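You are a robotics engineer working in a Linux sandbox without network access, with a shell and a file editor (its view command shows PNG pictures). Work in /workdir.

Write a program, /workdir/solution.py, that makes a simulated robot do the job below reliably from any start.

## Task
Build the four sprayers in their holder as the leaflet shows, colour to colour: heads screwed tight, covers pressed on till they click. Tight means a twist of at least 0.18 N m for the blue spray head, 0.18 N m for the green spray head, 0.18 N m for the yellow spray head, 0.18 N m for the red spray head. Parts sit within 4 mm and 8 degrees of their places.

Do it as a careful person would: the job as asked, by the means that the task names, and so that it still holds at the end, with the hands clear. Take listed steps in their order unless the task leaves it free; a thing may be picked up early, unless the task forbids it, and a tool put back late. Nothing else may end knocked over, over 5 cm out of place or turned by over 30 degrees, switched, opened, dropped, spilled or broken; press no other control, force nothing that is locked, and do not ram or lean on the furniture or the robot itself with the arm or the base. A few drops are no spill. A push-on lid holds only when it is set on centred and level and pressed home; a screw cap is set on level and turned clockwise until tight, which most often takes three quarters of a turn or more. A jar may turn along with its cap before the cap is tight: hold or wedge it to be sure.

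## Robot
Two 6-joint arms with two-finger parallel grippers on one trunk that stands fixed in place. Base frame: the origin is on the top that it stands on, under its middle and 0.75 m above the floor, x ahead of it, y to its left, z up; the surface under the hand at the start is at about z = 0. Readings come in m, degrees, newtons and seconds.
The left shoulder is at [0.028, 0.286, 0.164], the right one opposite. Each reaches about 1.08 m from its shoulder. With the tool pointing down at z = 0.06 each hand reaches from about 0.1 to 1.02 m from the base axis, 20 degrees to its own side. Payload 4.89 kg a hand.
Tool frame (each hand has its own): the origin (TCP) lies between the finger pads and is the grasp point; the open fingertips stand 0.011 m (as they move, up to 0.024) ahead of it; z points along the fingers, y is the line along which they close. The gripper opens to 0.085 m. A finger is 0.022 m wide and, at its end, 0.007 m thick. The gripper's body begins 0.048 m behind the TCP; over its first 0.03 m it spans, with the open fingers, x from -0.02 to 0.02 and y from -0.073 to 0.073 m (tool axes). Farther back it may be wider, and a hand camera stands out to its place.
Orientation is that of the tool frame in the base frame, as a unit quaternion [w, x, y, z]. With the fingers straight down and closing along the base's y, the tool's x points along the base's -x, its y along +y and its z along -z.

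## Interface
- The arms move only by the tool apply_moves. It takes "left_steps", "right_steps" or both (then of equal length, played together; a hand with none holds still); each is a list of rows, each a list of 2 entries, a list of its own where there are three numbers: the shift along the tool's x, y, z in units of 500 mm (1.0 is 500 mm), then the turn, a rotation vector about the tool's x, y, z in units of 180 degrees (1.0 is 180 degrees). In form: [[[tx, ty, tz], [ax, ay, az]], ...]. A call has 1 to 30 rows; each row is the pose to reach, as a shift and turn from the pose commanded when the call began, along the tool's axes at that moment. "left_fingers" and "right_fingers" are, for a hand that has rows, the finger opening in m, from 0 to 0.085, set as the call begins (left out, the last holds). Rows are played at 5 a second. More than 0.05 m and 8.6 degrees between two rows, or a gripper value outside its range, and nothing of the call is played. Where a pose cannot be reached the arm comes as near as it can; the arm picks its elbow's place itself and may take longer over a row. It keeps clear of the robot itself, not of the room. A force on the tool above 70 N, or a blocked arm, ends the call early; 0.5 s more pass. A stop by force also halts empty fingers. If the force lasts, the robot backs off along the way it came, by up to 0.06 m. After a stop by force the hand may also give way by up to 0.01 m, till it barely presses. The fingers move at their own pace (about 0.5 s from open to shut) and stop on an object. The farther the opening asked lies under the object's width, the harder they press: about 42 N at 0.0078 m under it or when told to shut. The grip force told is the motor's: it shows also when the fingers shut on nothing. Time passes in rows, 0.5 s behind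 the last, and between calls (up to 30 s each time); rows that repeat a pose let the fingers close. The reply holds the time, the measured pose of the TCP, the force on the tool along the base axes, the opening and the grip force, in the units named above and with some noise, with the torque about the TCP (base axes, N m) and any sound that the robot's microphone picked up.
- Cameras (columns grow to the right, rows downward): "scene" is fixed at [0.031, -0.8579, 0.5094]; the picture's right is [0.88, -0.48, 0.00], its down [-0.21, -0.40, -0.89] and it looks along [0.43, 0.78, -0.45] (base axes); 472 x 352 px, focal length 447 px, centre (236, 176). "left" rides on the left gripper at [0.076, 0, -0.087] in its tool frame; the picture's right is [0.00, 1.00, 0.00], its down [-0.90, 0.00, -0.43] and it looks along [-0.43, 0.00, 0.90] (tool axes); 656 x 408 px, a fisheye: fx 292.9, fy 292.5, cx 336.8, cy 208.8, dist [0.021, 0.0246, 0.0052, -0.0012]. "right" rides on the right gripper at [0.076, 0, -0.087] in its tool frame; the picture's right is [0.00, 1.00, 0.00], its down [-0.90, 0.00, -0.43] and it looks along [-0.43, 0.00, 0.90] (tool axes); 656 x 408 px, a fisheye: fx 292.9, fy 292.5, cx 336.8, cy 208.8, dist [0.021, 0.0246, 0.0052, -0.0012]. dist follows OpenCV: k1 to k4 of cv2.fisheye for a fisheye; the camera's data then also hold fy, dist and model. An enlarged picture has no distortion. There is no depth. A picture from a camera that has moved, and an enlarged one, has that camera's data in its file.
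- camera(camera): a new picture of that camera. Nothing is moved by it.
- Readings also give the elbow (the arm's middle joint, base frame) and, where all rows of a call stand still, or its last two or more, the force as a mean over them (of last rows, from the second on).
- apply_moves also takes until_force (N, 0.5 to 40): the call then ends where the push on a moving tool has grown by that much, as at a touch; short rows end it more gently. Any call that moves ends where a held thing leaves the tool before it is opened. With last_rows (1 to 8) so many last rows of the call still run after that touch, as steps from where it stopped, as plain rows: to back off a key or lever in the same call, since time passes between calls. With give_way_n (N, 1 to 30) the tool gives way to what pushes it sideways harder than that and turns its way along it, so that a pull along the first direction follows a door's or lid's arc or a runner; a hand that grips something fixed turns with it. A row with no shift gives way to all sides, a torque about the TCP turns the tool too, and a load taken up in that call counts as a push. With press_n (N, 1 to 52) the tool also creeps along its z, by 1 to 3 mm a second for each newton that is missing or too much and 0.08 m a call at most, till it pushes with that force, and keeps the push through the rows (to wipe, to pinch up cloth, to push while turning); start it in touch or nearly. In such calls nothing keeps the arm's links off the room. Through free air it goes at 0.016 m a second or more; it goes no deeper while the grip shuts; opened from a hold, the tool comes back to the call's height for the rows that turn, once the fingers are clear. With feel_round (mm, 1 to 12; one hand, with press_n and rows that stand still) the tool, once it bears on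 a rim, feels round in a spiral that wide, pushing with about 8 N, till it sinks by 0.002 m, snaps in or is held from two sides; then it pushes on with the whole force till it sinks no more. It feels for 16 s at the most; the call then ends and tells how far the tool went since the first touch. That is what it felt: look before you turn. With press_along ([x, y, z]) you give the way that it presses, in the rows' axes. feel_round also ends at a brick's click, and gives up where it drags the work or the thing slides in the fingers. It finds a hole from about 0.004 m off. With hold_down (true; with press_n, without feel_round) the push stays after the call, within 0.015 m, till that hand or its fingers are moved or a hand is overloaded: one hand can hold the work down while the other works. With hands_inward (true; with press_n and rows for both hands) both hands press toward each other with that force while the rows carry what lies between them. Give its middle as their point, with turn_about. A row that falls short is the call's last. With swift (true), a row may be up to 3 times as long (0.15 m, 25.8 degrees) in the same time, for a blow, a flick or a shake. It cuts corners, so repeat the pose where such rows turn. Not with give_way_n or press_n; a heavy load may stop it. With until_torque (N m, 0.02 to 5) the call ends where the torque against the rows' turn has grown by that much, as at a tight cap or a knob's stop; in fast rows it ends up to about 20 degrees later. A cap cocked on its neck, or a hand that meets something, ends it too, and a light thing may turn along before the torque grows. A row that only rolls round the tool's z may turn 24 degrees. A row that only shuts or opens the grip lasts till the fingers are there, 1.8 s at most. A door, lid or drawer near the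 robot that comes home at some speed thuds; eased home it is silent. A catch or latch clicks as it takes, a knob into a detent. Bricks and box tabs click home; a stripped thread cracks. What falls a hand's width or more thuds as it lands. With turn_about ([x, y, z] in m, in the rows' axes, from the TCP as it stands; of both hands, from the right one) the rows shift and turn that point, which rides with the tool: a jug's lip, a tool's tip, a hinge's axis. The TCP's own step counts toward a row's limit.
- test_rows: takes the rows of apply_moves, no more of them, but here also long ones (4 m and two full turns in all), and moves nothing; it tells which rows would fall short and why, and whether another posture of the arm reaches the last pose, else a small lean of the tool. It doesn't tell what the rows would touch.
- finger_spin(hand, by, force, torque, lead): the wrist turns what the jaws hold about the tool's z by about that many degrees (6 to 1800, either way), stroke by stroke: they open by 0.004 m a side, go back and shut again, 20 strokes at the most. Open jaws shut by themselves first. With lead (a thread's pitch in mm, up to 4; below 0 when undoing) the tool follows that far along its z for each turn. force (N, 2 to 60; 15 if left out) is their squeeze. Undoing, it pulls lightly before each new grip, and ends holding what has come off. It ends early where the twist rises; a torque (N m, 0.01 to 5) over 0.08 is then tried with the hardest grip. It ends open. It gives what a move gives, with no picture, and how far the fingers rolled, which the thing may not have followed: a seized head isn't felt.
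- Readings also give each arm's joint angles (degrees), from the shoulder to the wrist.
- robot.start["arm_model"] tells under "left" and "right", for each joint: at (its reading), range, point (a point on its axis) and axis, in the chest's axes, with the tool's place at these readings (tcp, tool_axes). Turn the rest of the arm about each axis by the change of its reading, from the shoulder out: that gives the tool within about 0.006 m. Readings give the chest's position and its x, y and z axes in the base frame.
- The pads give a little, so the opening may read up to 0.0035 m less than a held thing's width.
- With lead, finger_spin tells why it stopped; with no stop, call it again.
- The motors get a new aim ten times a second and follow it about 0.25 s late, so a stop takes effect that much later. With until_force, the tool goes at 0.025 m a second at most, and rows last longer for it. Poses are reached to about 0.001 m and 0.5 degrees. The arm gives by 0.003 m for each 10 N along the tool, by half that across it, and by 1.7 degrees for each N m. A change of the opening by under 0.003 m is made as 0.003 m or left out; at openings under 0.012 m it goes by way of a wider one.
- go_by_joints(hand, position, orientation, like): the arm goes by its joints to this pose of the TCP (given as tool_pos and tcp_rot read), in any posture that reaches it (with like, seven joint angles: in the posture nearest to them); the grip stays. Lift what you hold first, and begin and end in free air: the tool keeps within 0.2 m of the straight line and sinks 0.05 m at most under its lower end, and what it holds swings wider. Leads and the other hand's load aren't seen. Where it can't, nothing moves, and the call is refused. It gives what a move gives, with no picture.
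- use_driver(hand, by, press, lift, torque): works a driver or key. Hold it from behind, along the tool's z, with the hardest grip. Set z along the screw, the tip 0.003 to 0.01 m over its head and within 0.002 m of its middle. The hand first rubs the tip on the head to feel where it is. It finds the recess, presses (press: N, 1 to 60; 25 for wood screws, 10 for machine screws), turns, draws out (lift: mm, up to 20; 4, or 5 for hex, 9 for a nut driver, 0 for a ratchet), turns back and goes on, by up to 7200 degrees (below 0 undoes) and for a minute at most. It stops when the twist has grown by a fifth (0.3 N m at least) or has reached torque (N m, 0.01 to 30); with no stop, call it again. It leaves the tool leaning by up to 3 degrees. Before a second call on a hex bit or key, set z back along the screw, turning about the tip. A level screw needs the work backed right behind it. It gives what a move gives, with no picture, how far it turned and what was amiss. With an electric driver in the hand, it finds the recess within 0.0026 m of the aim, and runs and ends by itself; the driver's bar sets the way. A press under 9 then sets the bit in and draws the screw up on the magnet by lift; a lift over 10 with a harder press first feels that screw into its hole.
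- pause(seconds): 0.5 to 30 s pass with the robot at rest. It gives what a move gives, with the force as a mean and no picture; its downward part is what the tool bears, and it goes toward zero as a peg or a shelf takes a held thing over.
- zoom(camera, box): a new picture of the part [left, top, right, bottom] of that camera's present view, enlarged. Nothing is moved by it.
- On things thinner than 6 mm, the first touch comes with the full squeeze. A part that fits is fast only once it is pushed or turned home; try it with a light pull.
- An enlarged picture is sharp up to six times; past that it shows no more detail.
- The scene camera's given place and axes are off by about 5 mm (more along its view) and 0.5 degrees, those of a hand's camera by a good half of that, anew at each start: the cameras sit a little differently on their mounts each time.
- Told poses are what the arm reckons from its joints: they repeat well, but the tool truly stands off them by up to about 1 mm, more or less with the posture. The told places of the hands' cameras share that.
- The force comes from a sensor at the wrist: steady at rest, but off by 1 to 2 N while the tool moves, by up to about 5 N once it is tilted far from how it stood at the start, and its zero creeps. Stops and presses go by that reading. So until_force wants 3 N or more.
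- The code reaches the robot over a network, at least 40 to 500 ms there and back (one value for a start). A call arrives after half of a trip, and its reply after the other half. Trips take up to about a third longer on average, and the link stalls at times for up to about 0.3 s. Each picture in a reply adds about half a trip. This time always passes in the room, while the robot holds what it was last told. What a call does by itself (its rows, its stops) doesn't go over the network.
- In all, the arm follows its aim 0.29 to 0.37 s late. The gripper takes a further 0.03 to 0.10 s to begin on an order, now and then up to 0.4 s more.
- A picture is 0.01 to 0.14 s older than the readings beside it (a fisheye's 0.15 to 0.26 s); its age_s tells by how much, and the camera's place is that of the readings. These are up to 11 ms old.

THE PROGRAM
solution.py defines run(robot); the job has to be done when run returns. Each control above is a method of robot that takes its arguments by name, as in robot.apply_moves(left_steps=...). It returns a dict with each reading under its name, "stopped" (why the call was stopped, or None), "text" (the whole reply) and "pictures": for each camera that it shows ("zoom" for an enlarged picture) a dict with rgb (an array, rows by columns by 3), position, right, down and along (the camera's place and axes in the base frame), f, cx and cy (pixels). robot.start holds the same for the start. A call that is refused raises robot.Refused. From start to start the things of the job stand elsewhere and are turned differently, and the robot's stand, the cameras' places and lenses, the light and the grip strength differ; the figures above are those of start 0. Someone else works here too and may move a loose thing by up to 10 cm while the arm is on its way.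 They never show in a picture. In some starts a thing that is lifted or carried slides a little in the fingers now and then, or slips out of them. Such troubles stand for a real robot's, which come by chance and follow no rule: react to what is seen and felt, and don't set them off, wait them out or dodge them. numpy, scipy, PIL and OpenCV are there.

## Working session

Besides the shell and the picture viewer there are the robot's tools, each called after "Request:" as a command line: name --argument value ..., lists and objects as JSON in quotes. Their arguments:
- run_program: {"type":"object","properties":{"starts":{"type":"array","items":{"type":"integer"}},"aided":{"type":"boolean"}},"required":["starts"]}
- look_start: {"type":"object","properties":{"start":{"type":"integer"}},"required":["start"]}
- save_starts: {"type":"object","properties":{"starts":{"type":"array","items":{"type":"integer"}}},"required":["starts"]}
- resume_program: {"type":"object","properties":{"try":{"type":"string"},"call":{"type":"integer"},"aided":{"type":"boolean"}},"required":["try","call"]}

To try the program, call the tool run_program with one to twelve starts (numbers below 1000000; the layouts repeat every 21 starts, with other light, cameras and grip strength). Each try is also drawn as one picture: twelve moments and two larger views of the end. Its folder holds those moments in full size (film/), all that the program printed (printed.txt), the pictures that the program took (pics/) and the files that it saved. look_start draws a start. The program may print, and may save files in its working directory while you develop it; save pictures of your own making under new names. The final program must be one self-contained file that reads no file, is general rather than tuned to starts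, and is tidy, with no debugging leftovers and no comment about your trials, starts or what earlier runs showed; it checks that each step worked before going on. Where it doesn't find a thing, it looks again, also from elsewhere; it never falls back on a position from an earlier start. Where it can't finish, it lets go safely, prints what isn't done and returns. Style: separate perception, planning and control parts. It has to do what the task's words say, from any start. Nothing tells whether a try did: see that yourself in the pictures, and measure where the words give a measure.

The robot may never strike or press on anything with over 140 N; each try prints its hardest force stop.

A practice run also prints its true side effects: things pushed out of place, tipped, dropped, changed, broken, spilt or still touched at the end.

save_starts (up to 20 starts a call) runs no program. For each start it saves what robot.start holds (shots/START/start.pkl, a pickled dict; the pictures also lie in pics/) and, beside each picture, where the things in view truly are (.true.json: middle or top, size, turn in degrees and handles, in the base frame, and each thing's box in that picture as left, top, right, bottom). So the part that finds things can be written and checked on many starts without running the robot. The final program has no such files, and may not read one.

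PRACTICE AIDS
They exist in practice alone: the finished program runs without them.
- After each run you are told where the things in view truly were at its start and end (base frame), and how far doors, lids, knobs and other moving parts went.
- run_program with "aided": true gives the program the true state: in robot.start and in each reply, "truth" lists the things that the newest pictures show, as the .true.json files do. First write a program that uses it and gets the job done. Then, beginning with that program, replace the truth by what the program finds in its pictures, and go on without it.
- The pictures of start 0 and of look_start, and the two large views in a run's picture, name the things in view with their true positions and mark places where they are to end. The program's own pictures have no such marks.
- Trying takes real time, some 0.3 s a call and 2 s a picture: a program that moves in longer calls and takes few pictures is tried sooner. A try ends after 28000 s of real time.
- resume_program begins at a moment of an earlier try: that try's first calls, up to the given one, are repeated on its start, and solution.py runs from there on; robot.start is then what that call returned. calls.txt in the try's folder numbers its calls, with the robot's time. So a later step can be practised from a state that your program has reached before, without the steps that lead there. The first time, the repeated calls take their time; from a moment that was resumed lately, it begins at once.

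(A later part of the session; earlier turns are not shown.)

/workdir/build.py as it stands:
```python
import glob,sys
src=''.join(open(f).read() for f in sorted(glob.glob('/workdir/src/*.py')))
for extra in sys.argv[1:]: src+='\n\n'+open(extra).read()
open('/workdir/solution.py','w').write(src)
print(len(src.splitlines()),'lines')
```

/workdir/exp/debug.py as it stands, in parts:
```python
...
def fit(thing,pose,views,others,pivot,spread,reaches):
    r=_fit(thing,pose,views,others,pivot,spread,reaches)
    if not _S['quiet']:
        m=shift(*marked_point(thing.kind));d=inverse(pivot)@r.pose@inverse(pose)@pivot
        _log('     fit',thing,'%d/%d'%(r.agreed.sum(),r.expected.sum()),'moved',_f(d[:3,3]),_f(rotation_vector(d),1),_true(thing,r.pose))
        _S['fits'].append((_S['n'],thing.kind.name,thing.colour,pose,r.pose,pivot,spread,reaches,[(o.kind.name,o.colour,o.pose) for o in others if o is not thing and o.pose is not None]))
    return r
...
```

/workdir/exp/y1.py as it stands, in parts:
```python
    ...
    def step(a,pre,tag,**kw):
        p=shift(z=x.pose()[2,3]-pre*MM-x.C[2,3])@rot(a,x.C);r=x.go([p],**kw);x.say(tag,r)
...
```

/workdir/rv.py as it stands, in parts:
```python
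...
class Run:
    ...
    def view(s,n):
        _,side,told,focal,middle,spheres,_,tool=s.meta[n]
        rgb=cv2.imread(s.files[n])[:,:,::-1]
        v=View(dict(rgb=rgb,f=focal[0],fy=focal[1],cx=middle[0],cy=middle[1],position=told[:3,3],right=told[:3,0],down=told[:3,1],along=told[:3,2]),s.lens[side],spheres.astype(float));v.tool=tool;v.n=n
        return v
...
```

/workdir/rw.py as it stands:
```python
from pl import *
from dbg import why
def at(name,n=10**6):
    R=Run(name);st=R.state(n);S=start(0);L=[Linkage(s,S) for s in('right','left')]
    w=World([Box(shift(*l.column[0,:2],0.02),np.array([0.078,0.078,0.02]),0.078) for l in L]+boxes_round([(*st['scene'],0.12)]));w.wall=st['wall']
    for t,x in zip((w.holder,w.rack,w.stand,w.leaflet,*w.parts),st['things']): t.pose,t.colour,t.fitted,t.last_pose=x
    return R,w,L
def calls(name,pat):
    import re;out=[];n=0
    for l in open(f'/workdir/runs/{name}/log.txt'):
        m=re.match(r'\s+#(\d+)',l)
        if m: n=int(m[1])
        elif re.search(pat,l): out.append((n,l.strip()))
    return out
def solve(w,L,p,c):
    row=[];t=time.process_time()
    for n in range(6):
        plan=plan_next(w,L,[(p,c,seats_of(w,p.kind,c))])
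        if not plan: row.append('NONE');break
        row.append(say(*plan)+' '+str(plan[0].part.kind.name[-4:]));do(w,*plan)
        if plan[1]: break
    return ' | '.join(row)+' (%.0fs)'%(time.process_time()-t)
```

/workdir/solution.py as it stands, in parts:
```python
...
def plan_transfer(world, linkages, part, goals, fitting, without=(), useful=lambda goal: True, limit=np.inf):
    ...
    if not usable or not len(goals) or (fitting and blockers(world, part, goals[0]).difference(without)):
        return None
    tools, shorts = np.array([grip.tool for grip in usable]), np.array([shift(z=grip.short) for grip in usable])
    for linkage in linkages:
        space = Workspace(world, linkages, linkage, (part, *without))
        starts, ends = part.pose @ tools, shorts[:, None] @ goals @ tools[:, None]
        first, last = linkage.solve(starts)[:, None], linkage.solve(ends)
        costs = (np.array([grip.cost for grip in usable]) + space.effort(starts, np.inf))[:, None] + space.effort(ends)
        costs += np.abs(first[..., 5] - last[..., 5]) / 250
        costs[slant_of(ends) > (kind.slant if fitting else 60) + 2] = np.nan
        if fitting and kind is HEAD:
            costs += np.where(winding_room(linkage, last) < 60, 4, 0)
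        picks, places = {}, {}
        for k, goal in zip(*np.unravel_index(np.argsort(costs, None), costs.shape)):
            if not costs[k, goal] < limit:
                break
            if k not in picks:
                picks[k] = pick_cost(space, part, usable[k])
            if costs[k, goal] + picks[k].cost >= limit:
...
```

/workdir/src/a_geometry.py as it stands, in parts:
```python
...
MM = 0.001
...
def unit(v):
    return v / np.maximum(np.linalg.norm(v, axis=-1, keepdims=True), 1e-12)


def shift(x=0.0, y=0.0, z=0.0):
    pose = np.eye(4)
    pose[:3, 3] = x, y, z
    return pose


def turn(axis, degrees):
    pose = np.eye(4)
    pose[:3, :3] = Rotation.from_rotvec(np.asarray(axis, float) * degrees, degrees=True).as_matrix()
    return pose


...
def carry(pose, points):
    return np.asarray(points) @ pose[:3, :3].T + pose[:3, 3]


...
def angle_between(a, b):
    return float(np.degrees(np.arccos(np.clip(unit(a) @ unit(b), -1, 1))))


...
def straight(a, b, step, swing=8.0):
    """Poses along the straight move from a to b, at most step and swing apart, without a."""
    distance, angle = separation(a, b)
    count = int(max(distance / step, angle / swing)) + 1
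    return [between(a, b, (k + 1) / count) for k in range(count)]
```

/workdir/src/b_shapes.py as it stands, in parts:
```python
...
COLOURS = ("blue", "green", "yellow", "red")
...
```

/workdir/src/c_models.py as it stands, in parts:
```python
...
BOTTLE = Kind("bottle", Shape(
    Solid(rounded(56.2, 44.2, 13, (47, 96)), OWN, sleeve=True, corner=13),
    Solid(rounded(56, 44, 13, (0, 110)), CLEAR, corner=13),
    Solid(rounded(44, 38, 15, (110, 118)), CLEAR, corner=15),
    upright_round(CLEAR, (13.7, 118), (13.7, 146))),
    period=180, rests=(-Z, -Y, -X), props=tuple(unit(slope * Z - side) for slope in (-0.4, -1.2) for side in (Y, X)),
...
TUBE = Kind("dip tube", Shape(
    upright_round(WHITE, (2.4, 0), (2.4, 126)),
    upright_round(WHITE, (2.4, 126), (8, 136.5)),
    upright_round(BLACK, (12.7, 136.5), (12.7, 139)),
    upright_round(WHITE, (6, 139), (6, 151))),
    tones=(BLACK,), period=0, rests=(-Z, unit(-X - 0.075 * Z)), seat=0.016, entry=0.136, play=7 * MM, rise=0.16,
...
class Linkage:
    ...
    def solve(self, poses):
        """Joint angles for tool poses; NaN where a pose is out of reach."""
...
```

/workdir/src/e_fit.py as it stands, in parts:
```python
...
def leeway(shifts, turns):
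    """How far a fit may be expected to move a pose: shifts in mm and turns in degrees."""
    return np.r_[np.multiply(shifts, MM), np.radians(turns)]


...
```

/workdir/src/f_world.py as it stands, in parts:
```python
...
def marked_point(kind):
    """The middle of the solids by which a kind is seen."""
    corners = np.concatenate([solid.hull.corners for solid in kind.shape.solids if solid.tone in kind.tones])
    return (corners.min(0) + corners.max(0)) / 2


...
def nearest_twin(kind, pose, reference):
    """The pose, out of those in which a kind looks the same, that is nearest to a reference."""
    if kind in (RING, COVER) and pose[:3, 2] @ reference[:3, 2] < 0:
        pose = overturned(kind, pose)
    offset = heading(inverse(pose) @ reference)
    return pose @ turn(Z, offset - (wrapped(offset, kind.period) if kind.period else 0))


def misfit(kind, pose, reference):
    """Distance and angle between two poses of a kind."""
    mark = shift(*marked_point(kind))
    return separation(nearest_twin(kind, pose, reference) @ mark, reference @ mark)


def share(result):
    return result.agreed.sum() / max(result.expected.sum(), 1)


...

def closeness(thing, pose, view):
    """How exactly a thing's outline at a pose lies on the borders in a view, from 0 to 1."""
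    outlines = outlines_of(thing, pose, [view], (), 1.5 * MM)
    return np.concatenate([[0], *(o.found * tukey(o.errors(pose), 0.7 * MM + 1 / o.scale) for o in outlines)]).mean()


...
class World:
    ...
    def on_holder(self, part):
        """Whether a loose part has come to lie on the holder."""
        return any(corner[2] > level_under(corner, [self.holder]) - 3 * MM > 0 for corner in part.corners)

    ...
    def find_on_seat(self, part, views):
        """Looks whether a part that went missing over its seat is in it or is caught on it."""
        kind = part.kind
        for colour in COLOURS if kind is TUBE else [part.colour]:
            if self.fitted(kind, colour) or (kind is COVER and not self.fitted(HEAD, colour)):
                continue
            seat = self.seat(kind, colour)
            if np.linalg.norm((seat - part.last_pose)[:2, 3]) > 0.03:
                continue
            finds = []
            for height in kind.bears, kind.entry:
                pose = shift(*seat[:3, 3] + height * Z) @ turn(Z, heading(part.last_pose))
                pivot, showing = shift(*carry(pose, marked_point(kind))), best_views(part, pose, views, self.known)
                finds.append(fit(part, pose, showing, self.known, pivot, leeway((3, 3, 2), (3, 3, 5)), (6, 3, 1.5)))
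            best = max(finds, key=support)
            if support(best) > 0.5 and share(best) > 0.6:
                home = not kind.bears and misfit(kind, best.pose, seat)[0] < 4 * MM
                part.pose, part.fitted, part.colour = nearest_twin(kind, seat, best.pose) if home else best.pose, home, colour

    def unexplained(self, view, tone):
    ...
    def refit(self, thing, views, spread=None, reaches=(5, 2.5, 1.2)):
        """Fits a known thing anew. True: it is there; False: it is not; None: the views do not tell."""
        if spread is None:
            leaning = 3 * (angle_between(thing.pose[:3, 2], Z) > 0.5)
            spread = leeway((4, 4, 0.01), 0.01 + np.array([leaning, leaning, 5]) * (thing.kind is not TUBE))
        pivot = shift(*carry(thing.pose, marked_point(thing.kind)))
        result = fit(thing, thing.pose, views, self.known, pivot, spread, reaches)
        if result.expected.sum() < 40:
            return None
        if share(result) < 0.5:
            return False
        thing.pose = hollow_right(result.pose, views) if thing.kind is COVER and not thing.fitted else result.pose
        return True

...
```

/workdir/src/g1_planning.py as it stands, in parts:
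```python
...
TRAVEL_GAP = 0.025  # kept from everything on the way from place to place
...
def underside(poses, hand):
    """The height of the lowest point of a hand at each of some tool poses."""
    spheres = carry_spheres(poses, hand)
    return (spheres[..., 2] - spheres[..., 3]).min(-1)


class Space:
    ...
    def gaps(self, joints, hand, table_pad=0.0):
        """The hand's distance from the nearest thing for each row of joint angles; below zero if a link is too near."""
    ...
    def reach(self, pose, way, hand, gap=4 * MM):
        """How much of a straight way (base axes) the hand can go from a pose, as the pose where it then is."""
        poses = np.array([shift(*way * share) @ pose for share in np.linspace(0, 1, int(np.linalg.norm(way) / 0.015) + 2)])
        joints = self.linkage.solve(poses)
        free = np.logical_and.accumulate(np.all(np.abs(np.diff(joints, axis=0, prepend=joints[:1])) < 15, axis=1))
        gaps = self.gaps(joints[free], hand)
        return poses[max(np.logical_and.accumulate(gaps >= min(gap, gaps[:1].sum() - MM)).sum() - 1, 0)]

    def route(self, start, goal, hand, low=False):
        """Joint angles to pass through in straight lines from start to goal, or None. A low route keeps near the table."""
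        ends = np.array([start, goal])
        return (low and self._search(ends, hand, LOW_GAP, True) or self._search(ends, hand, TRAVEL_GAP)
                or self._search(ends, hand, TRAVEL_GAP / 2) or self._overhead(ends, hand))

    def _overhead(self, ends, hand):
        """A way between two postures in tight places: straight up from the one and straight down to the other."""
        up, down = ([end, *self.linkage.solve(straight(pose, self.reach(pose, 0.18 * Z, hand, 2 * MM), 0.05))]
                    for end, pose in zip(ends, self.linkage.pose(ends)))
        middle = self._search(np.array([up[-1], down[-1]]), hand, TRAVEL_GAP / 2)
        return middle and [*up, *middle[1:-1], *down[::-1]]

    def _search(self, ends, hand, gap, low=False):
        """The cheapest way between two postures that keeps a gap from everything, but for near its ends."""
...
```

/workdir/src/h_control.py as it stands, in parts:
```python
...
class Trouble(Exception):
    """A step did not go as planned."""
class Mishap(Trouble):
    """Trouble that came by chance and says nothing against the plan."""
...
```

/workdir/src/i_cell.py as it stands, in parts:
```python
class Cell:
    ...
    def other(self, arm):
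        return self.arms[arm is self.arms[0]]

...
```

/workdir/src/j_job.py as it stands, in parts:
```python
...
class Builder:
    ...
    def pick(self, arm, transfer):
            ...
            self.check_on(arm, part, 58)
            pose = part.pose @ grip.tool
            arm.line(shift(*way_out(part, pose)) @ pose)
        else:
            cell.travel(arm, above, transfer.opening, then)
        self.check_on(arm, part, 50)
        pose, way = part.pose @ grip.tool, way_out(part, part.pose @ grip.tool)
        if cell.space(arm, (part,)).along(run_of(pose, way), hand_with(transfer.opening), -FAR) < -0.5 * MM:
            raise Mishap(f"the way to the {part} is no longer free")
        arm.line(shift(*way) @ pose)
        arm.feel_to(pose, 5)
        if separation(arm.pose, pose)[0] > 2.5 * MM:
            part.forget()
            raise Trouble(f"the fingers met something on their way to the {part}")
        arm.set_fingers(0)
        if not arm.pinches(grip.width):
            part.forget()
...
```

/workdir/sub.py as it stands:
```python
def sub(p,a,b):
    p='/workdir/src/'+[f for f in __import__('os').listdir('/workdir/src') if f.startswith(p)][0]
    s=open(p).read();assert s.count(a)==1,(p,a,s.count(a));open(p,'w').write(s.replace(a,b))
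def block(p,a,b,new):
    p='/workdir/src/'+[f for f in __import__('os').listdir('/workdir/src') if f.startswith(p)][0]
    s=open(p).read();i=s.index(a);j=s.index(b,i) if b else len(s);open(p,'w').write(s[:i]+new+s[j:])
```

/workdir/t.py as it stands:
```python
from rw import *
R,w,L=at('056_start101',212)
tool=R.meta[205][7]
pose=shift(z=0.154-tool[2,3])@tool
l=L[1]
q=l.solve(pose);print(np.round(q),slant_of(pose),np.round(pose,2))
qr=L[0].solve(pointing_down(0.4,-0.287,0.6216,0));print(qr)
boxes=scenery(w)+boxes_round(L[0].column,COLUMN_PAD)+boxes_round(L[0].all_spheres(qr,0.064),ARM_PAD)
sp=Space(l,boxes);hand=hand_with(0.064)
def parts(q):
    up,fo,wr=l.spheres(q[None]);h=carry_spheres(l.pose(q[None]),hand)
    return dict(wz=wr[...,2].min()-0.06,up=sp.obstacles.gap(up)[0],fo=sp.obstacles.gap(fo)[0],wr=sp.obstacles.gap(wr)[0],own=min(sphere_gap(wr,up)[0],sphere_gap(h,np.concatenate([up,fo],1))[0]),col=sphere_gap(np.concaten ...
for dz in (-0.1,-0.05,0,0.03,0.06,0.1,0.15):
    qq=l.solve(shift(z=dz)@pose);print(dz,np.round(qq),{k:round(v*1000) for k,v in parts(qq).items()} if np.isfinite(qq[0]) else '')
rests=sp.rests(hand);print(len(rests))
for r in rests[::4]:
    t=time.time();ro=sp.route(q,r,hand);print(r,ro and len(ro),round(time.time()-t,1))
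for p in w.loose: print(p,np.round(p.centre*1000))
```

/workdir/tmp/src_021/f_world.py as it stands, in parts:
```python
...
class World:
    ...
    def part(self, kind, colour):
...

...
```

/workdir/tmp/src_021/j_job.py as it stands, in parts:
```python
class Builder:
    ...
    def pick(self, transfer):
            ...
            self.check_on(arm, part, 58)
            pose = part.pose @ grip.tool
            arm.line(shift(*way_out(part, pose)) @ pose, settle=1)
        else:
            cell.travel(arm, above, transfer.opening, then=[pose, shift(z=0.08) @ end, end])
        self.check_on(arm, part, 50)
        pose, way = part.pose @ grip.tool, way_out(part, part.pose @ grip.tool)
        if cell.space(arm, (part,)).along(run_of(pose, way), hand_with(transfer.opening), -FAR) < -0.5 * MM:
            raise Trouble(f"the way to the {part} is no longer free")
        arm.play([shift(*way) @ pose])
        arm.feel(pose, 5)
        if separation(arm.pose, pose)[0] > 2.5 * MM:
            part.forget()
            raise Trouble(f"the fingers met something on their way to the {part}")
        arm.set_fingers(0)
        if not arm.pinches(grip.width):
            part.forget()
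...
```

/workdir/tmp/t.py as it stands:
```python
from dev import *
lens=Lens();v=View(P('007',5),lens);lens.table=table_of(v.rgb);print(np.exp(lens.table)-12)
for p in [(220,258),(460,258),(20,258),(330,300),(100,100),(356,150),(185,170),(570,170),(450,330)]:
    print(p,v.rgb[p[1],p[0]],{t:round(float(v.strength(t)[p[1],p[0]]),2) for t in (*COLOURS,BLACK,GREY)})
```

```bash
cd /workdir && sed -n 50,62p runs/056_start108/log.txt | cut -c1-170; grep -nE "^-- (DROP|searched|pick|screwed).*green spray" runs/056_start108/log.txt | cut -c1-170; sed -n 1,173p src/c_models.py
```

```text
  #45 t99 l 2  [399.4 84.4 148.6] yaw -80.0 F [-0.9 0.3 -1.7] Tz 0.00 w 41.4 32 q -52   
  #46 t102 l 8  [300.0 -71.1 175.2] yaw -89.8 F [0.1 0.9 -1.3] Tz 0.02 w 41.4 32 q -40   
  #47 t103 l 3 fingers=0.0494 [295.7 -184.0 171.3] yaw -89.8 F [-1.6 0.3 -1.6] Tz 0.01 w 49.2 0 q -33   
  #48 t105 l 2 fingers=0 [295.7 -183.9 171.4] yaw -89.9 F [-1.2 0.3 -1.6] Tz 0.02 w 0.0 27 q -33   
-- DROP red bottle from [300 -71 143] height 70  w 0
!! TROUBLE the red bottle was dropped
  #49 t106 l 2  [295.3 -183.6 229.7] yaw -89.9 F [-0.9 0.7 -1.3] Tz 0.01 w 0.0 26 q -33   
== advance bottle ['red', 'yellow', 'green', 'blue'] after call 49 cpu 25
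  #50 t110 l 14  [325.1 210.9 486.5] yaw -15.2 F [-0.5 -0.1 -0.9] Tz 0.00 w 0.0 26 q -0   
  #51 t114 r 13  [275.1 -85.6 339.8] yaw 30.0 F [-0.4 0.5 -0.6] Tz 0.00 w 85.1 0 q 8   
  #52 zoom right
  #53 t117 r 10  [550.6 -285.9 381.5] yaw 0.2 F [0.0 0.6 0.0] Tz 0.00 w 85.1 0 q 0   
  #54 t120 l 9  [285.3 -44.7 340.0] yaw -60.1 F [-0.8 -0.1 -0.5] Tz 0.02 w 0.0 27 q -11   
1145:-- pick green spray head [110 282 29] right cost 4.0 slant 20 w 24 open 44 release 44 to [560.0 -391.4 0.0]
1161:-- DROP green spray head from [560 -380 214] height 185 thud, thudthud w 0
1246:-- searched green spray head calls 58 NOT FOUND  | true [271 -783 -735] tilt 100


def upright_round(tone, *profile, hole=None, at=(0, 0)):
    return Solid(spindle(*profile, at=at), tone, hole=hole and spindle(*hole), corner=99)


# A place at which the fingers can close on a part: the middle between the two contacts (mm, in the
# part's axes), the closing axis, the width there (mm), how far past that middle the fingertips may
# go (mm, best first), a cost that ranks it among the part's other pinches, how far the fingers may
# lean, and how far short of the seat they stop (mm), so that the part slides the rest of the way.
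Pinch = namedtuple("Pinch", "point axis width depths cost tilt short", defaults=(180, 0))


@dataclass(eq=False)
class Kind:
    """A kind of thing. A part's origin is the middle of its foot, and z is up when it is fitted."""
    name: str
    shape: Shape
    tones: tuple = (OWN,)     # the tones by which it is seen
    period: float = 360       # it looks the same after this turn about z
    rests: tuple = (-Z,)      # directions that can point down when it lies about, the handiest first
    props: tuple = ()         # those that can when it is propped up on something
    pinches: tuple = ()       # the pinches by which it can be fitted
    spares: tuple = ()        # those that are only good for moving it about
    seat: float = 0.0         # height of its origin above the table once it is fitted
    bears: float = 0.0        # how far above its seat it comes to rest before it is turned or pressed
    entry: float = 0.0        # how far above its seat it catches if it is off centre
    play: float = 0.0         # it goes on from at least one point of a grid this fine
    rise: float = 0.06        # how far above its seat it is clear of everything that it enters
    slant: float = 60         # how far the tool may lean when it is fitted


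POCKET_PITCH = 109.6 * MM
STRIPS = Kind("colour strips", Shape(*(Solid(slab((-30, 30), (-37, -27.7), (38.7, 39)) + (k - 1.5) * POCKET_PITCH * X, colour)
                                       for k, colour in enumerate(COLOURS))), tones=COLOURS)
HOLDER = Kind("holder", Shape(
    Solid(slab((-213, 213), (-39, 39), (0, 38.7)), GREY), Solid(slab((-233, 233), (-12, 12), (0, 9)), GREY),
    *STRIPS.shape.solids), tones=COLOURS)
RACK = Kind("tube rack", Shape(
    Solid(slab((-129, 129), (-24, 24), (0, 8)), GREY),
    *(upright_round(GREY, (8.5, 8), (8.5, 58), at=(68.3 * (k - 1.5), 0)) for k in range(4)), spacing=3 * MM),
    tones=(GREY,), period=180)
STAND = Kind("head stand", Shape(
    Solid(slab((-129, 129), (-39.3, 39.3), (0, 8)), GREY),
    *(Solid(rounded(27, 47, 13, (8, 24)) + 68.3 * (k - 1.5) * MM * X, CLEAR, corner=13) for k in range(4)), spacing=3 * MM),
    tones=(GREY,), period=180)

# The leaflet leans back from the middle of its foot. Its dark print and its blank paper are given as
# lines on the sheet: from and to across it, and the height, in mm.
LEAFLET_LEAN = turn(Y, 30)
LEAFLET = Kind("leaflet", Shape(Solid(carry(LEAFLET_LEAN, slab((0, 3), (-208, 208), (0, 302))), WHITE), spacing=0.05))
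LEAFLET_INK = ((-195, 195, 283), (-195, 195, 291), (-190, -115, 204), (12, 88, 70), (12, 88, 62), (112, 192, 62))
LEAFLET_PAPER = ((-190, 190, 232), (-190, 190, 150), (-190, -115, 178), (12, 190, 110), (112, 192, 82), (12, 190, 30))

BOTTLE = Kind("bottle", Shape(
    Solid(rounded(56.2, 44.2, 13, (47, 96)), OWN, sleeve=True, corner=13),
    Solid(rounded(56, 44, 13, (0, 110)), CLEAR, corner=13),
    Solid(rounded(44, 38, 15, (110, 118)), CLEAR, corner=15),
    upright_round(CLEAR, (13.7, 118), (13.7, 146))),
    period=180, rests=(-Z, -Y, -X), props=tuple(unit(slope * Z - side) for slope in (-0.4, -1.2) for side in (Y, X)),
    seat=0.006, entry=0.033, play=2.5 * MM,
    pinches=(Pinch((0, 0, 92), Y, 44, (9, 2), 0), Pinch((0, 0, 92), X, 56, (9, 2), 0.6),
             Pinch((0, 0, 132), Y, 27, (9,), 3), Pinch((0, 0, 132), X, 27, (9,), 3),
             Pinch((0, 0, 132), unit(X + Y), 27, (9,), 3), Pinch((0, 0, 132), unit(X - Y), 27, (9,), 3)),
    spares=(Pinch((0, 0, 45), Y, 44, (9,), 2), Pinch((0, 0, 45), X, 56, (9,), 2)))
RING = Kind("neck ring", Shape(upright_round(OWN, (20.7, 0), (20.7, 11), hole=((14.65, 0), (14.65, 11)))),
            period=0, rests=(-Z, -X), seat=0.122, entry=0.03, play=1.2 * MM,
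            pinches=(Pinch((0, 0, 5.5), Y, 41.4, (2.5, 0), 0), Pinch((0, 0, 5.5), Y, 41.4, (-2,), 1.4, tilt=20)))
TUBE = Kind("dip tube", Shape(
    upright_round(WHITE, (2.4, 0), (2.4, 126)),
    upright_round(WHITE, (2.4, 126), (8, 136.5)),
    upright_round(BLACK, (12.7, 136.5), (12.7, 139)),
    upright_round(WHITE, (6, 139), (6, 151))),
    tones=(BLACK,), period=0, rests=(-Z, unit(-X - 0.075 * Z)), seat=0.016, entry=0.136, play=7 * MM, rise=0.16,
    pinches=(Pinch((0, 0, 146), Y, 12, (3.5,), 0, tilt=20), Pinch((0, 0, 108), Y, 4.8, (6, 2.5, 0), 1, short=50),
             Pinch((0, 0, 80), Y, 4.8, (6, 2.5, 0), 2.5, short=78)),
    spares=(Pinch((0, 0, 50), Y, 4.8, (4, 2), 3), Pinch((0, 0, 20), Y, 4.8, (4, 2), 3.5)))
HEAD = Kind("spray head", Shape(
    upright_round(OWN, (17.5, 0), (17.5, 18.8), (17.1, 22.2)),
    upright_round(OWN, (12.25, 22.2), (12.25, 33.6)),
    Solid(np.r_[slab((-22.7, 31.1), (-10.75, 10.75), (33.6, 33.7)), slab((-27.6, 35.9), (-12, 12), (46.4, 46.5))], OWN),
    Solid(slab((26.3, 34.4), (-6, 6), (20, 33.6)), WHITE),
    Solid(np.r_[slab((26.3, 34.4), (-6, 6), (20, 20.1)), slab((39, 43), (-6.75, 6.75), (4, 4.1))], WHITE),
    Solid(slab((-15.5, 23.65), (-7.85, 7.85), (46.5, 57.3), 0.8), WHITE),
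    Solid(slab((36, 50.4), (-7.85, 7.85), (35, 50.2), 0.8), WHITE)),
    rests=(-Z, unit(-X - 0.22 * Z), unit(Y + 0.18 * Z), unit(-Y + 0.18 * Z), unit(X - 0.24 * Z), Z),
    seat=0.134, bears=5.5 * MM, entry=0.0195, play=1.2 * MM, slant=5,
    pinches=(Pinch((0, 0, 40), Y, 24, (7, 4), 0),),
    spares=(Pinch((25, 0, 41), Y, 24, (5,), 1.5), Pinch((-17, 0, 41), Y, 24, (5,), 1.5), Pinch((0, 0, 10), Y, 35, (6,), 1.5),
            Pinch((11.4, 0, 44), X, 78, (8, 5, 2), 3), Pinch((0, 0, 28.6), Z, 57.3, (12, 7), 3)))
COVER = Kind("pump cover", Shape(Solid(slab((-30.4, 30.4), (-13.1, 13.1), (0, 15.5), 1.2), OWN)),
             period=180, rests=(-Z, -Y, -X, Z), seat=0.181, bears=1.3 * MM, entry=0.01, play=2 * MM, rise=0.05, slant=20,
             pinches=(Pinch((0, 0, 8), Y, 26.2, (5, 2), 0),),
             spares=(Pinch((0, 0, 8), X, 60.8, (5, 2), 2), *(Pinch((x, 0, 8), Y, 26.2, (5, 2), 1.5) for x in (-20, 20))))
HOLLOW = np.array([19.6, 7.9]) * MM   # half the length and width of the opening in a cover's underside
STEPS = (BOTTLE, RING, TUBE, HEAD, COVER)


@dataclass(eq=False)
class Thing:
    kind: Kind
    colour: str = ""
    pose: np.ndarray = None   # None while its place is not known
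    fitted: bool = False
    last_pose: np.ndarray = None

    def forget(self):
        self.last_pose, self.pose, self.fitted = self.pose, None, False

    def __str__(self):
        return f"{self.colour} {self.kind.name}".strip()

    @property
    def tones(self):
        return tuple(self.colour if tone == OWN else tone for tone in self.kind.tones)

    @property
    def corners(self):
        return carry(self.pose, self.kind.shape.corners)

    @property
    def centre(self):
        return carry(self.last_pose if self.pose is None else self.pose, self.kind.shape.centre)


def resting(shape, down, yaw=0.0, level=0.0):
    """The pose of a shape that lies with the given direction down, its centre above the origin."""
    axis = np.cross(down, -Z)
    pose = turn(Z, yaw) @ turn(unit(axis) if axis.any() else X, angle_between(down, -Z))
    centre = carry(pose, shape.centre)
    return shift(-centre[0], -centre[1], level - carry(pose, shape.corners)[:, 2].min()) @ pose


def balls(start, end, count, radius):
    """A row of spheres (x, y, z, radius) from start to end."""
    centres = np.linspace(start, end, count, axis=-2)
    return np.concatenate([centres, np.full((*centres.shape[:-1], 1), radius)], -1)


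def finger_joint(opening):
    """Where the joint behind a finger pad stands in the tool's y and z, in mm."""
    swing = opening / MM / 2 - 5.7
    return np.array([0, 13.2 + swing, np.sqrt(57.5 ** 2 - swing ** 2) - 77.5])


def fingertip(opening):
    """How far the fingertips stand ahead of the TCP."""
    return (finger_joint(opening)[2] + 44.5) * MM


@lru_cache(maxsize=None)
def hand_spheres(opening):
    """The gripper and its camera as spheres in the tool frame."""
    half, tip, joint = opening / MM / 2, fingertip(opening) / MM, finger_joint(opening)
    knuckle = joint + [0, 18, -6.5]
    root = np.array([0, 55.2, -63.5]) + np.array([0, 6.9, -23.8]) * opening / 0.085
    finger = np.concatenate(
        [balls((x, half + 3.75, tip - 3.75), (x, half + 3.75, tip - 33.75), 5, 3.75) for x in (-7.25, 0, 7.25)]
        + [balls((0, half + 7.5, tip - 12.5), (0, half + 7.5, tip - 36), 4, 7.5), balls(knuckle, root, 4, 10)]
        + [balls(joint + x * X, knuckle + x * X, 2, 7.5) for x in (-7, 7)]
        + [balls(joint + x * X, (x, 13.2, -77.5), 5, 6.5) for x in (-12, 12)])
    body = np.concatenate([
        balls((0, -10, -69.5), (0, 10, -69.5), 2, 20), balls((0, -28, -92), (0, 28, -92), 2, 28),
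        balls((0, 0, -112), (0, 0, -150), 2, 40), balls((-40, 0, -104), (79, 0, -103), 4, 27)])
    return np.concatenate([finger, finger * [1, -1, 1, 1], body]) * MM


def carry_spheres(poses, spheres):
    """Spheres carried by one pose or by an array of poses."""
    centres = spheres[:, :3] @ np.swapaxes(poses[..., :3, :3], -1, -2) + poses[..., None, :3, 3]
    return np.concatenate([centres, np.broadcast_to(spheres[:, 3:], (*centres.shape[:-1], 1))], -1)
```

```bash
cd /workdir && cat > t2.py <<'EOF'
from sub import *
sub('g1','''        """A way between two postures in tight places: straight up from the one and straight down to the other."""
        up, down = ([end, *self.linkage.solve(straight(pose, self.reach(pose, 0.18 * Z, hand, 2 * MM), 0.05))]
                    for end, pose in zip(ends, self.linkage.pose(ends)))
        middle = self._search(np.array([up[-1], down[-1]]), hand, TRAVEL_GAP / 2)
        return middle and [*up, *middle[1:-1], *down[::-1]]
''','''        """A way between two postures in tight places: up from the one and down to the other."""
        up, down = (self._climb(end, hand) for end in ends)
        middle = self._search(np.array([up[-1], down[-1]]), hand, TRAVEL_GAP / 2)
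        return middle and [*up, *middle[1:-1], *down[::-1]]

    def _climb(self, joints, hand):
        """Postures by which the hand gets high up: straight while it can, then by whatever small steps gain most."""
        linkage, pose, random, least = self.linkage, self.linkage.pose(joints), np.random.default_rng(0), -np.inf
        way = [joints, *linkage.solve(straight(pose, self.reach(pose, 0.18 * Z, hand, 2 * MM), 0.05))]
        for _ in range(15):
            height = underside(linkage.pose(way[-1]), hand)
            if height > 0.25:
                break
            least = max(least, min(self.gaps(way[-1][None], hand)[0] - MM, TRAVEL_GAP / 2))
            steps = np.linspace(way[-1], np.clip(way[-1] + random.uniform(-5, 5, (40, 6)), linkage.LOW, linkage.HIGH), 6)[1:]
            free = self.gaps(steps.reshape(-1, 6), hand).reshape(steps.shape[:2]).min(0) >= least
            gains = (underside(linkage.pose(steps[-1]), hand) - height) * free
            if gains.max() > 0:
                way.append(steps[-1, gains.argmax()])
        return way
''')
sub('j_','raise Mishap(f"the way to the {part} is no longer free")','raise Trouble(f"the way to the {part} is no longer free")')
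sub('f_','''        """Looks whether a part that went missing over its seat is in it or is caught on it."""
        kind = part.kind
        for colour in COLOURS if kind is TUBE else [part.colour]:
''','''        """Looks whether a part that went missing over a seat for its kind is in it or is caught on it."""
        kind = part.kind
        for colour in COLOURS:
''')
sub('f_','''            if np.linalg.norm((seat - part.last_pose)[:2, 3]) > 0.03:
''','''            if np.linalg.norm((seat - part.last_pose)[:2, 3]) > (0.03 if kind is TUBE else 0.13):
''')
sub('f_','''                home = not kind.bears and misfit(kind, best.pose, seat)[0] < 4 * MM
                part.pose, part.fitted, part.colour = nearest_twin(kind, seat, best.pose) if home else best.pose, home, colour
''','''                sunk = not kind.bears and misfit(kind, best.pose, seat)[0] < 4 * MM
                part.pose = nearest_twin(kind, seat, best.pose) if sunk else best.pose
                if sunk and (kind is TUBE or part.colour == colour):
                    part.fitted, part.colour = True, colour
                return
''')
sub('f_','''        if spread is None:
            leaning = 3 * (angle_between(thing.pose[:3, 2], Z) > 0.5)
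            spread = leeway((4, 4, 0.01), 0.01 + np.array([leaning, leaning, 5]) * (thing.kind is not TUBE))
        pivot = shift(*carry(thing.pose, marked_point(thing.kind)))
        result = fit(thing, thing.pose, views, self.known, pivot, spread, reaches)
''','''        pivot = shift(*carry(thing.pose, marked_point(thing.kind)))
        for each in spreads(thing) if spread is None else [spread]:
            result = fit(thing, thing.pose, views, self.known, pivot, each, reaches)
            if share(result) > 0.88:
                break
''')
sub('f_','''def closeness(thing, pose, view):''','''def spreads(thing):
    """How far a loose thing may be off where it was seen, likeliest first. One that lies on a face hardly leans."""
    if thing.kind is TUBE:
        return [leeway((4, 4, 0.01), (0.01, 0.01, 0.01))]
    flat, leaning = (leeway((4, 4, 0.01), (lean, lean, 5)) for lean in (0.01, 3))
    level = np.cos(np.radians(0.5))
    return [flat] if thing.pose[2, 2] > level else [flat, leaning] if np.abs(thing.pose[2, :3]).max() > level else [leaning]


def closeness(thing, pose, view):''')
EOF
python t2.py && grep -n "part.colour" src/*.py | cut -c1-190; cat src/e_fit.py | sed -n 1,110p | grep -n "def leeway" -A8; python build.py exp/debug.py && OMP_NUM_THREADS=1 python t.py | sed -n 12,21p
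```

```text
src/f_world.py:258:        return next((part for part in self.parts if part.kind is kind and part.colour == colour and part.fitted), None)
src/f_world.py:309:                if sunk and (kind is TUBE or part.colour == colour):
src/f_world.py:310:                    part.fitted, part.colour = True, colour
src/g2_transfer.py:212:        trial, gone = Thing(part.kind, part.colour, pose), (part, *without)
src/g2_transfer.py:262:            trial = Thing(part.kind, part.colour, shift(*way) @ part.pose)
src/j_job.py:146:                 if part.kind is kind and not part.fitted and (kind is TUBE or part.colour == colour)]
src/j_job.py:336:        part.fitted, part.colour = True, colour
32:def leeway(shifts, turns):
33-    """How far a fit may be expected to move a pose: shifts in mm and turns in degrees."""
34-    return np.r_[np.multiply(shifts, MM), np.radians(turns)]
35-
36-
37-ON_SEAT = leeway((2, 2, 0.01), (0.01, 0.01, 3))   # of a part that is fitted
38-
39-Fit = namedtuple("Fit", "pose agreed expected")
40-
2710 lines
0.15 [ 91. -23. 132. 107. 150.  93.] {'wz': 325, 'up': -104, 'fo': -112, 'wr': 37, 'own': 29, 'col': 214, 'hand': 40}
27
[-30. -25.  70.  45.  90.   0.] None 0.7
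[ 0.  0. 85. 85. 90.  0.] None 0.8
[  0. -25.  70.  45.  90.   0.] None 0.7
[15. -5. 50. 45. 90.  0.] None 0.7
[30. -5. 50. 45. 90.  0.] None 0.6
[45. 10. 25. 35. 90.  0.] None 0.7
[75.  0. 85. 85. 90.  0.] None 0.7
blue bottle [140. 120.  73.]
```

```bash
cd /workdir && cat > t2.py <<'EOF'
exec(open('t.py').read().split('for dz')[0])
way=sp._climb(q,hand)
for x in way: print(np.round(x),round(underside(l.pose(x),hand)*1000),np.round(l.pose(x)[:3,3]*1000),round(sp.gaps(x[None],hand)[0]*1000),{k:round(v*1000) for k,v in parts(x).items()})
print(w.wall)
EOF
OMP_NUM_THREADS=1 python t2.py
```

```text
[ 91.  -5. 147. 140. 150.  93.] 60.10071242407197 [[-0.5  -0.    0.87  0.13]
 [-0.    1.   -0.    0.12]
 [-0.87 -0.   -0.5   0.15]
 [ 0.    0.    0.    1.  ]]
[-0.1854 -5.1669 50.3236 45.1567 90.     -0.1854]
[ 91.  -5. 147. 140. 150.  93.] 110 [129. 120. 154.] 18 {'wz': 175, 'up': 26, 'fo': 17, 'wr': 39, 'own': 29, 'col': 119, 'hand': 18}
[ 91.  -5. 147. 140. 150.  93.] 110 [129. 120. 154.] 18 {'wz': 175, 'up': 26, 'fo': 17, 'wr': 39, 'own': 29, 'col': 119, 'hand': 18}
[ 91.  -6. 148. 143. 148.  90.] 110 [125. 120. 150.] 18 {'wz': 176, 'up': 21, 'fo': 13, 'wr': 40, 'own': 31, 'col': 112, 'hand': 18}
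[ 88.  -6. 148. 145. 150.  89.] 119 [147. 120. 162.] 19 {'wz': 184, 'up': 27, 'fo': 13, 'wr': 35, 'own': 28, 'col': 115, 'hand': 19}
0.5453129393430721
```

```bash
cd /workdir && cat > t2.py <<'EOF'
from sub import *
block('g1','    def _climb(self, joints, hand):','    def _search(self','''    def _climb(self, joints, hand):
        """Postures by which the hand gets high up: straight while it can, then by whatever small steps gain most."""
        linkage, pose, random, least = self.linkage, self.linkage.pose(joints), np.random.default_rng(0), -np.inf
        way = [joints, *linkage.solve(straight(pose, self.reach(pose, 0.18 * Z, hand, 2 * MM), 0.05))]
        for _ in range(15):
            pose = linkage.pose(way[-1])
            if underside(pose, hand) > 0.25:
                break
            least = max(least, min(self.gaps(way[-1][None], hand)[0] - MM, 8 * MM))
            poses = np.array([shift(*0.025 * step[:3]) @ pose @ turn(unit(step[3:]), 6) for step in random.uniform(-1, 1, (150, 6))])
            steps, gains = linkage.solve(poses), underside(poses, hand) - underside(pose, hand)
            for k in np.argsort(-gains)[:(gains > 0).sum()]:
                if np.abs(steps[k] - way[-1]).max() < 20 and self.gaps(np.linspace(way[-1], steps[k], 5), hand).min() >= least:
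                    way.append(steps[k])
                    break
        return way

''')
EOF
python t2.py; python build.py exp/debug.py;  cat > t2.py <<'EOF'
exec(open('t.py').read().split('for dz')[0])
t=time.time();way=sp._climb(q,hand);print(time.time()-t)
for x in way: print(np.round(x),round(underside(l.pose(x),hand)*1000),np.round(l.pose(x)[:3,3]*1000),round(sp.gaps(x[None],hand)[0]*1000),{k:round(v*1000) for k,v in parts(x).items()})
rests=sp.rests(hand);print(len(rests))
for r in rests[::4]:
    t=time.time();ro=sp.route(q,r,hand);print(r,ro and len(ro),round(time.time()-t,1))
EOF
OMP_NUM_THREADS=1 python t2.py; grep -n "^def turn" -A8 src/a_geometry.py
```

```text
2711 lines
[ 91.  -5. 147. 140. 150.  93.] 60.10071242407197 [[-0.5  -0.    0.87  0.13]
 [-0.    1.   -0.    0.12]
 [-0.87 -0.   -0.5   0.15]
 [ 0.    0.    0.    1.  ]]
[-0.1854 -5.1669 50.3236 45.1567 90.     -0.1854]
0.34476661682128906
[ 91.  -5. 147. 140. 150.  93.] 110 [129. 120. 154.] 18 {'wz': 175, 'up': 26, 'fo': 17, 'wr': 39, 'own': 29, 'col': 119, 'hand': 18}
[ 91.  -5. 147. 140. 150.  93.] 110 [129. 120. 154.] 18 {'wz': 175, 'up': 26, 'fo': 17, 'wr': 39, 'own': 29, 'col': 119, 'hand': 18}
[ 85.  -6. 149. 152. 145.  84.] 122 [152. 114. 157.] 12 {'wz': 187, 'up': 33, 'fo': 13, 'wr': 36, 'own': 34, 'col': 108, 'hand': 12}
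[ 82.  -4. 150. 169. 144.  69.] 138 [167.  93. 175.] 19 {'wz': 197, 'up': 40, 'fo': 26, 'wr': 40, 'own': 32, 'col': 101, 'hand': 19}
[ 80.  -1. 149. 184. 143.  59.] 151 [179.  71. 195.] 38 {'wz': 183, 'up': 40, 'fo': 40, 'wr': 40, 'own': 31, 'col': 104, 'hand': 38}
[ 73.  -6. 148. 184. 133.  53.] 180 [200.  56. 214.] 40 {'wz': 206, 'up': 40, 'fo': 14, 'wr': 40, 'own': 49, 'col': 114, 'hand': 40}
[ 76.  -4. 141. 175. 140.  60.] 197 [210.  32. 236.] 40 {'wz': 227, 'up': 40, 'fo': 33, 'wr': 13, 'own': 37, 'col': 160, 'hand': 40}
[ 77.  -6. 141. 178. 136.  56.] 220 [197.  20. 261.] 40 {'wz': 238, 'up': 40, 'fo': 13, 'wr': 24, 'own': 43, 'col': 163, 'hand': 40}
[ 81.  -6. 141. 180. 144.  58.] 228 [185.  32. 281.] 37 {'wz': 236, 'up': 40, 'fo': 15, 'wr': 20, 'own': 28, 'col': 161, 'hand': 37}
[ 80.  -5. 139. 187. 142.  55.] 248 [191.  10. 303.] 40 {'wz': 238, 'up': 40, 'fo': 26, 'wr': 19, 'own': 33, 'col': 175, 'hand': 40}
[ 74.  -6. 138. 194. 133.  50.] 272 [215.  -5. 328.] 40 {'wz': 246, 'up': 40, 'fo': 19, 'wr': 40, 'own': 48, 'col': 181, 'hand': 40}
27
[-30. -25.  70.  45.  90.   0.] 16 0.5
[ 0.  0. 85. 85. 90.  0.] 16 0.5
[  0. -25.  70.  45.  90.   0.] 15 0.5
[15. -5. 50. 45. 90.  0.] 14 0.4
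[30. -5. 50. 45. 90.  0.] 14 0.4
[45. 10. 25. 35. 90.  0.] 13 0.4
[75.  0. 85. 85. 90.  0.] 17 0.5
36:def turn(axis, degrees):
37-    pose = np.eye(4)
38-    pose[:3, :3] = Rotation.from_rotvec(np.asarray(axis, float) * degrees, degrees=True).as_matrix()
39-    return pose
40-
41-
42-def inverse(pose):
43-    back = np.eye(4)
44-    back[:3, :3] = pose[:3, :3].T
```

```bash
cd /workdir && cat > t2.py <<'EOF'
from rw import *
R,w,L=at('056_start108',49)
p=[p for p in w.parts if p.kind is BOTTLE and p.colour=='red'][0]
print(p.pose,p.last_pose)
ns=[n for n in R.meta if 49<n<62];print(ns)
V=[R.view(n) for n in ns[:2]]
t=time.time();w.find_on_seat(p,V);print(time.time()-t,p.pose,p.fitted,p.colour)
print(w.on_holder(p))
print(solve(w,L,p,'red'))
EOF
OMP_NUM_THREADS=1 python t2.py
```

```text
None [[-0.0012 -1.     -0.      0.3003]
 [ 1.     -0.0012 -0.     -0.0709]
 [ 0.     -0.      1.      0.0697]
 [ 0.      0.      0.      1.    ]]
[52, 55, 57, 60]
0.14423656463623047 [[-0.0012 -1.     -0.      0.2954]
 [ 1.     -0.0012 -0.     -0.074 ]
 [ 0.     -0.      1.      0.0061]
 [ 0.      0.      0.      1.    ]] False red
True
r:l 0.0 s0/0 w44+20 ttle (0s)
```

```bash
cd /workdir && cat > t2.py <<'EOF'
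from sub import *
sub('g2','''        costs += np.abs(first[..., 5] - last[..., 5]) / 250
''','''        costs += np.abs(first[..., 5] - last[..., 5]) / 250
        costs += 0 if fitting else 1.5 * np.linalg.norm((starts[:, None] - ends)[..., :3, 3], axis=-1)
''')
EOF
python t2.py; python build.py; cat > unused.py <<'EOF'
import ast,collections
src=open('solution.py').read();T=ast.parse(src)
used=collections.Counter()
for n in ast.walk(T):
    if isinstance(n,ast.Name) and isinstance(n.ctx,ast.Load): used[n.id]+=1
    if isinstance(n,ast.Attribute) and isinstance(n.ctx,ast.Load): used[n.attr]+=1
    if isinstance(n,ast.keyword) and n.arg: used['kw_'+n.arg]+=1
for n in ast.walk(T):
    if isinstance(n,(ast.FunctionDef,ast.ClassDef)) and not used[n.name] and not n.name.startswith('__'): print('def',n.name,n.lineno)
    if isinstance(n,ast.Name) and isinstance(n.ctx,ast.Store) and not used[n.id] and n.id!='_': print('name',n.id,n.lineno)
    if isinstance(n,ast.Attribute) and isinstance(n.ctx,ast.Store) and not used[n.attr]: print('attr',n.attr,n.lineno)
    if isinstance(n,(ast.Import,ast.ImportFrom)):
        for a in n.names:
            if not used[(a.asname or a.name)]: print('import',a.name)
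    if isinstance(n,ast.FunctionDef):
        loads={x.id for x in ast.walk(n) if isinstance(x,ast.Name) and isinstance(x.ctx,ast.Load)}
        for a in n.args.args:
            if a.arg not in loads and a.arg!='self': print('arg',n.name,a.arg)
        for x in ast.walk(n):
            if isinstance(x,ast.Name) and isinstance(x.ctx,ast.Store) and x.id not in loads and x.id!='_': print('local',n.name,x.id)
print(max(map(len,src.splitlines())),sum(len(l)>130 for l in src.splitlines()))
EOF
python unused.py; cat exp/drop.py; sed -n 1,30p src/a_geometry.py
```

```text
2601 lines
140 18
# ---- drops parts on purpose (development only)
MAXCALLS=1400;MAXCPU=900
_D={'rows':None,'done':set(),'rng':None,'watch':None}
PDROP={BOTTLE:0.4,RING:0.35,TUBE:0.35,HEAD:0.4,COVER:0.35}
_pk0=Builder.pick
def _pk1(self,arm,T):
    _pk0(self,arm,T)
    if _D['rng'] is None: _D['rng']=np.random.default_rng(int(arm.link.readings['time_s']*1000))
    if id(T.part) not in _D['done']:
        _D['done'].add(id(T.part))
        if _D['rng'].random()<PDROP[T.part.kind]: _D['rows']=_D['rng'].random()
Builder.pick=_pk1
_mv0=Arm.move
def _mv1(self,poses,fingers=None):
    if self.load is None or _D['rows'] is None: return _mv0(self,poses,fingers)
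    k=max(1,int(_D['rows']*(len(poses)-2)));_D['rows']=None;part=self.load
    _mv0(self,poses[:k]);self.load=None;z=part.corners[:,2].min();w=self.opening
    self.play(poses[k:k+3] or [self.aim],min(w+0.008,0.085));self.play([self.aim]*2,0.0)
    _log('-- DROP',part,'from',_f(part.centre,d=0),'height %.0f'%(z*1000),self.link.sounds[-30:],'w %.0f'%(self.opening*1000))
    part.forget();raise Mishap(f"the {part} was dropped")
Arm.move=_mv1
"""Builds four colour-coded sprayers in their holder.

The file has four parts: models (what the things and the robot look like),
perception (what the pictures show), planning (where the arms may go) and
control (what the arms do). Lengths are in metres, angles in degrees unless a
name says otherwise, and a pose is a 4 x 4 matrix in the robot's base frame.
"""
import itertools
from collections import Counter, namedtuple
from contextlib import suppress
from dataclasses import dataclass
from functools import cached_property, lru_cache, partial

import cv2
import numpy as np
from scipy.sparse.csgraph import dijkstra
from scipy.spatial import ConvexHull
from scipy.spatial.transform import Rotation

cv2.setNumThreads(1)

MM = 0.001
X, Y, Z = np.eye(3)


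def unit(v):
    return v / np.maximum(np.linalg.norm(v, axis=-1, keepdims=True), 1e-12)


def shift(x=0.0, y=0.0, z=0.0):
```

```bash
cd /workdir && python build.py exp/debug.py
```

```text
2712 lines
```

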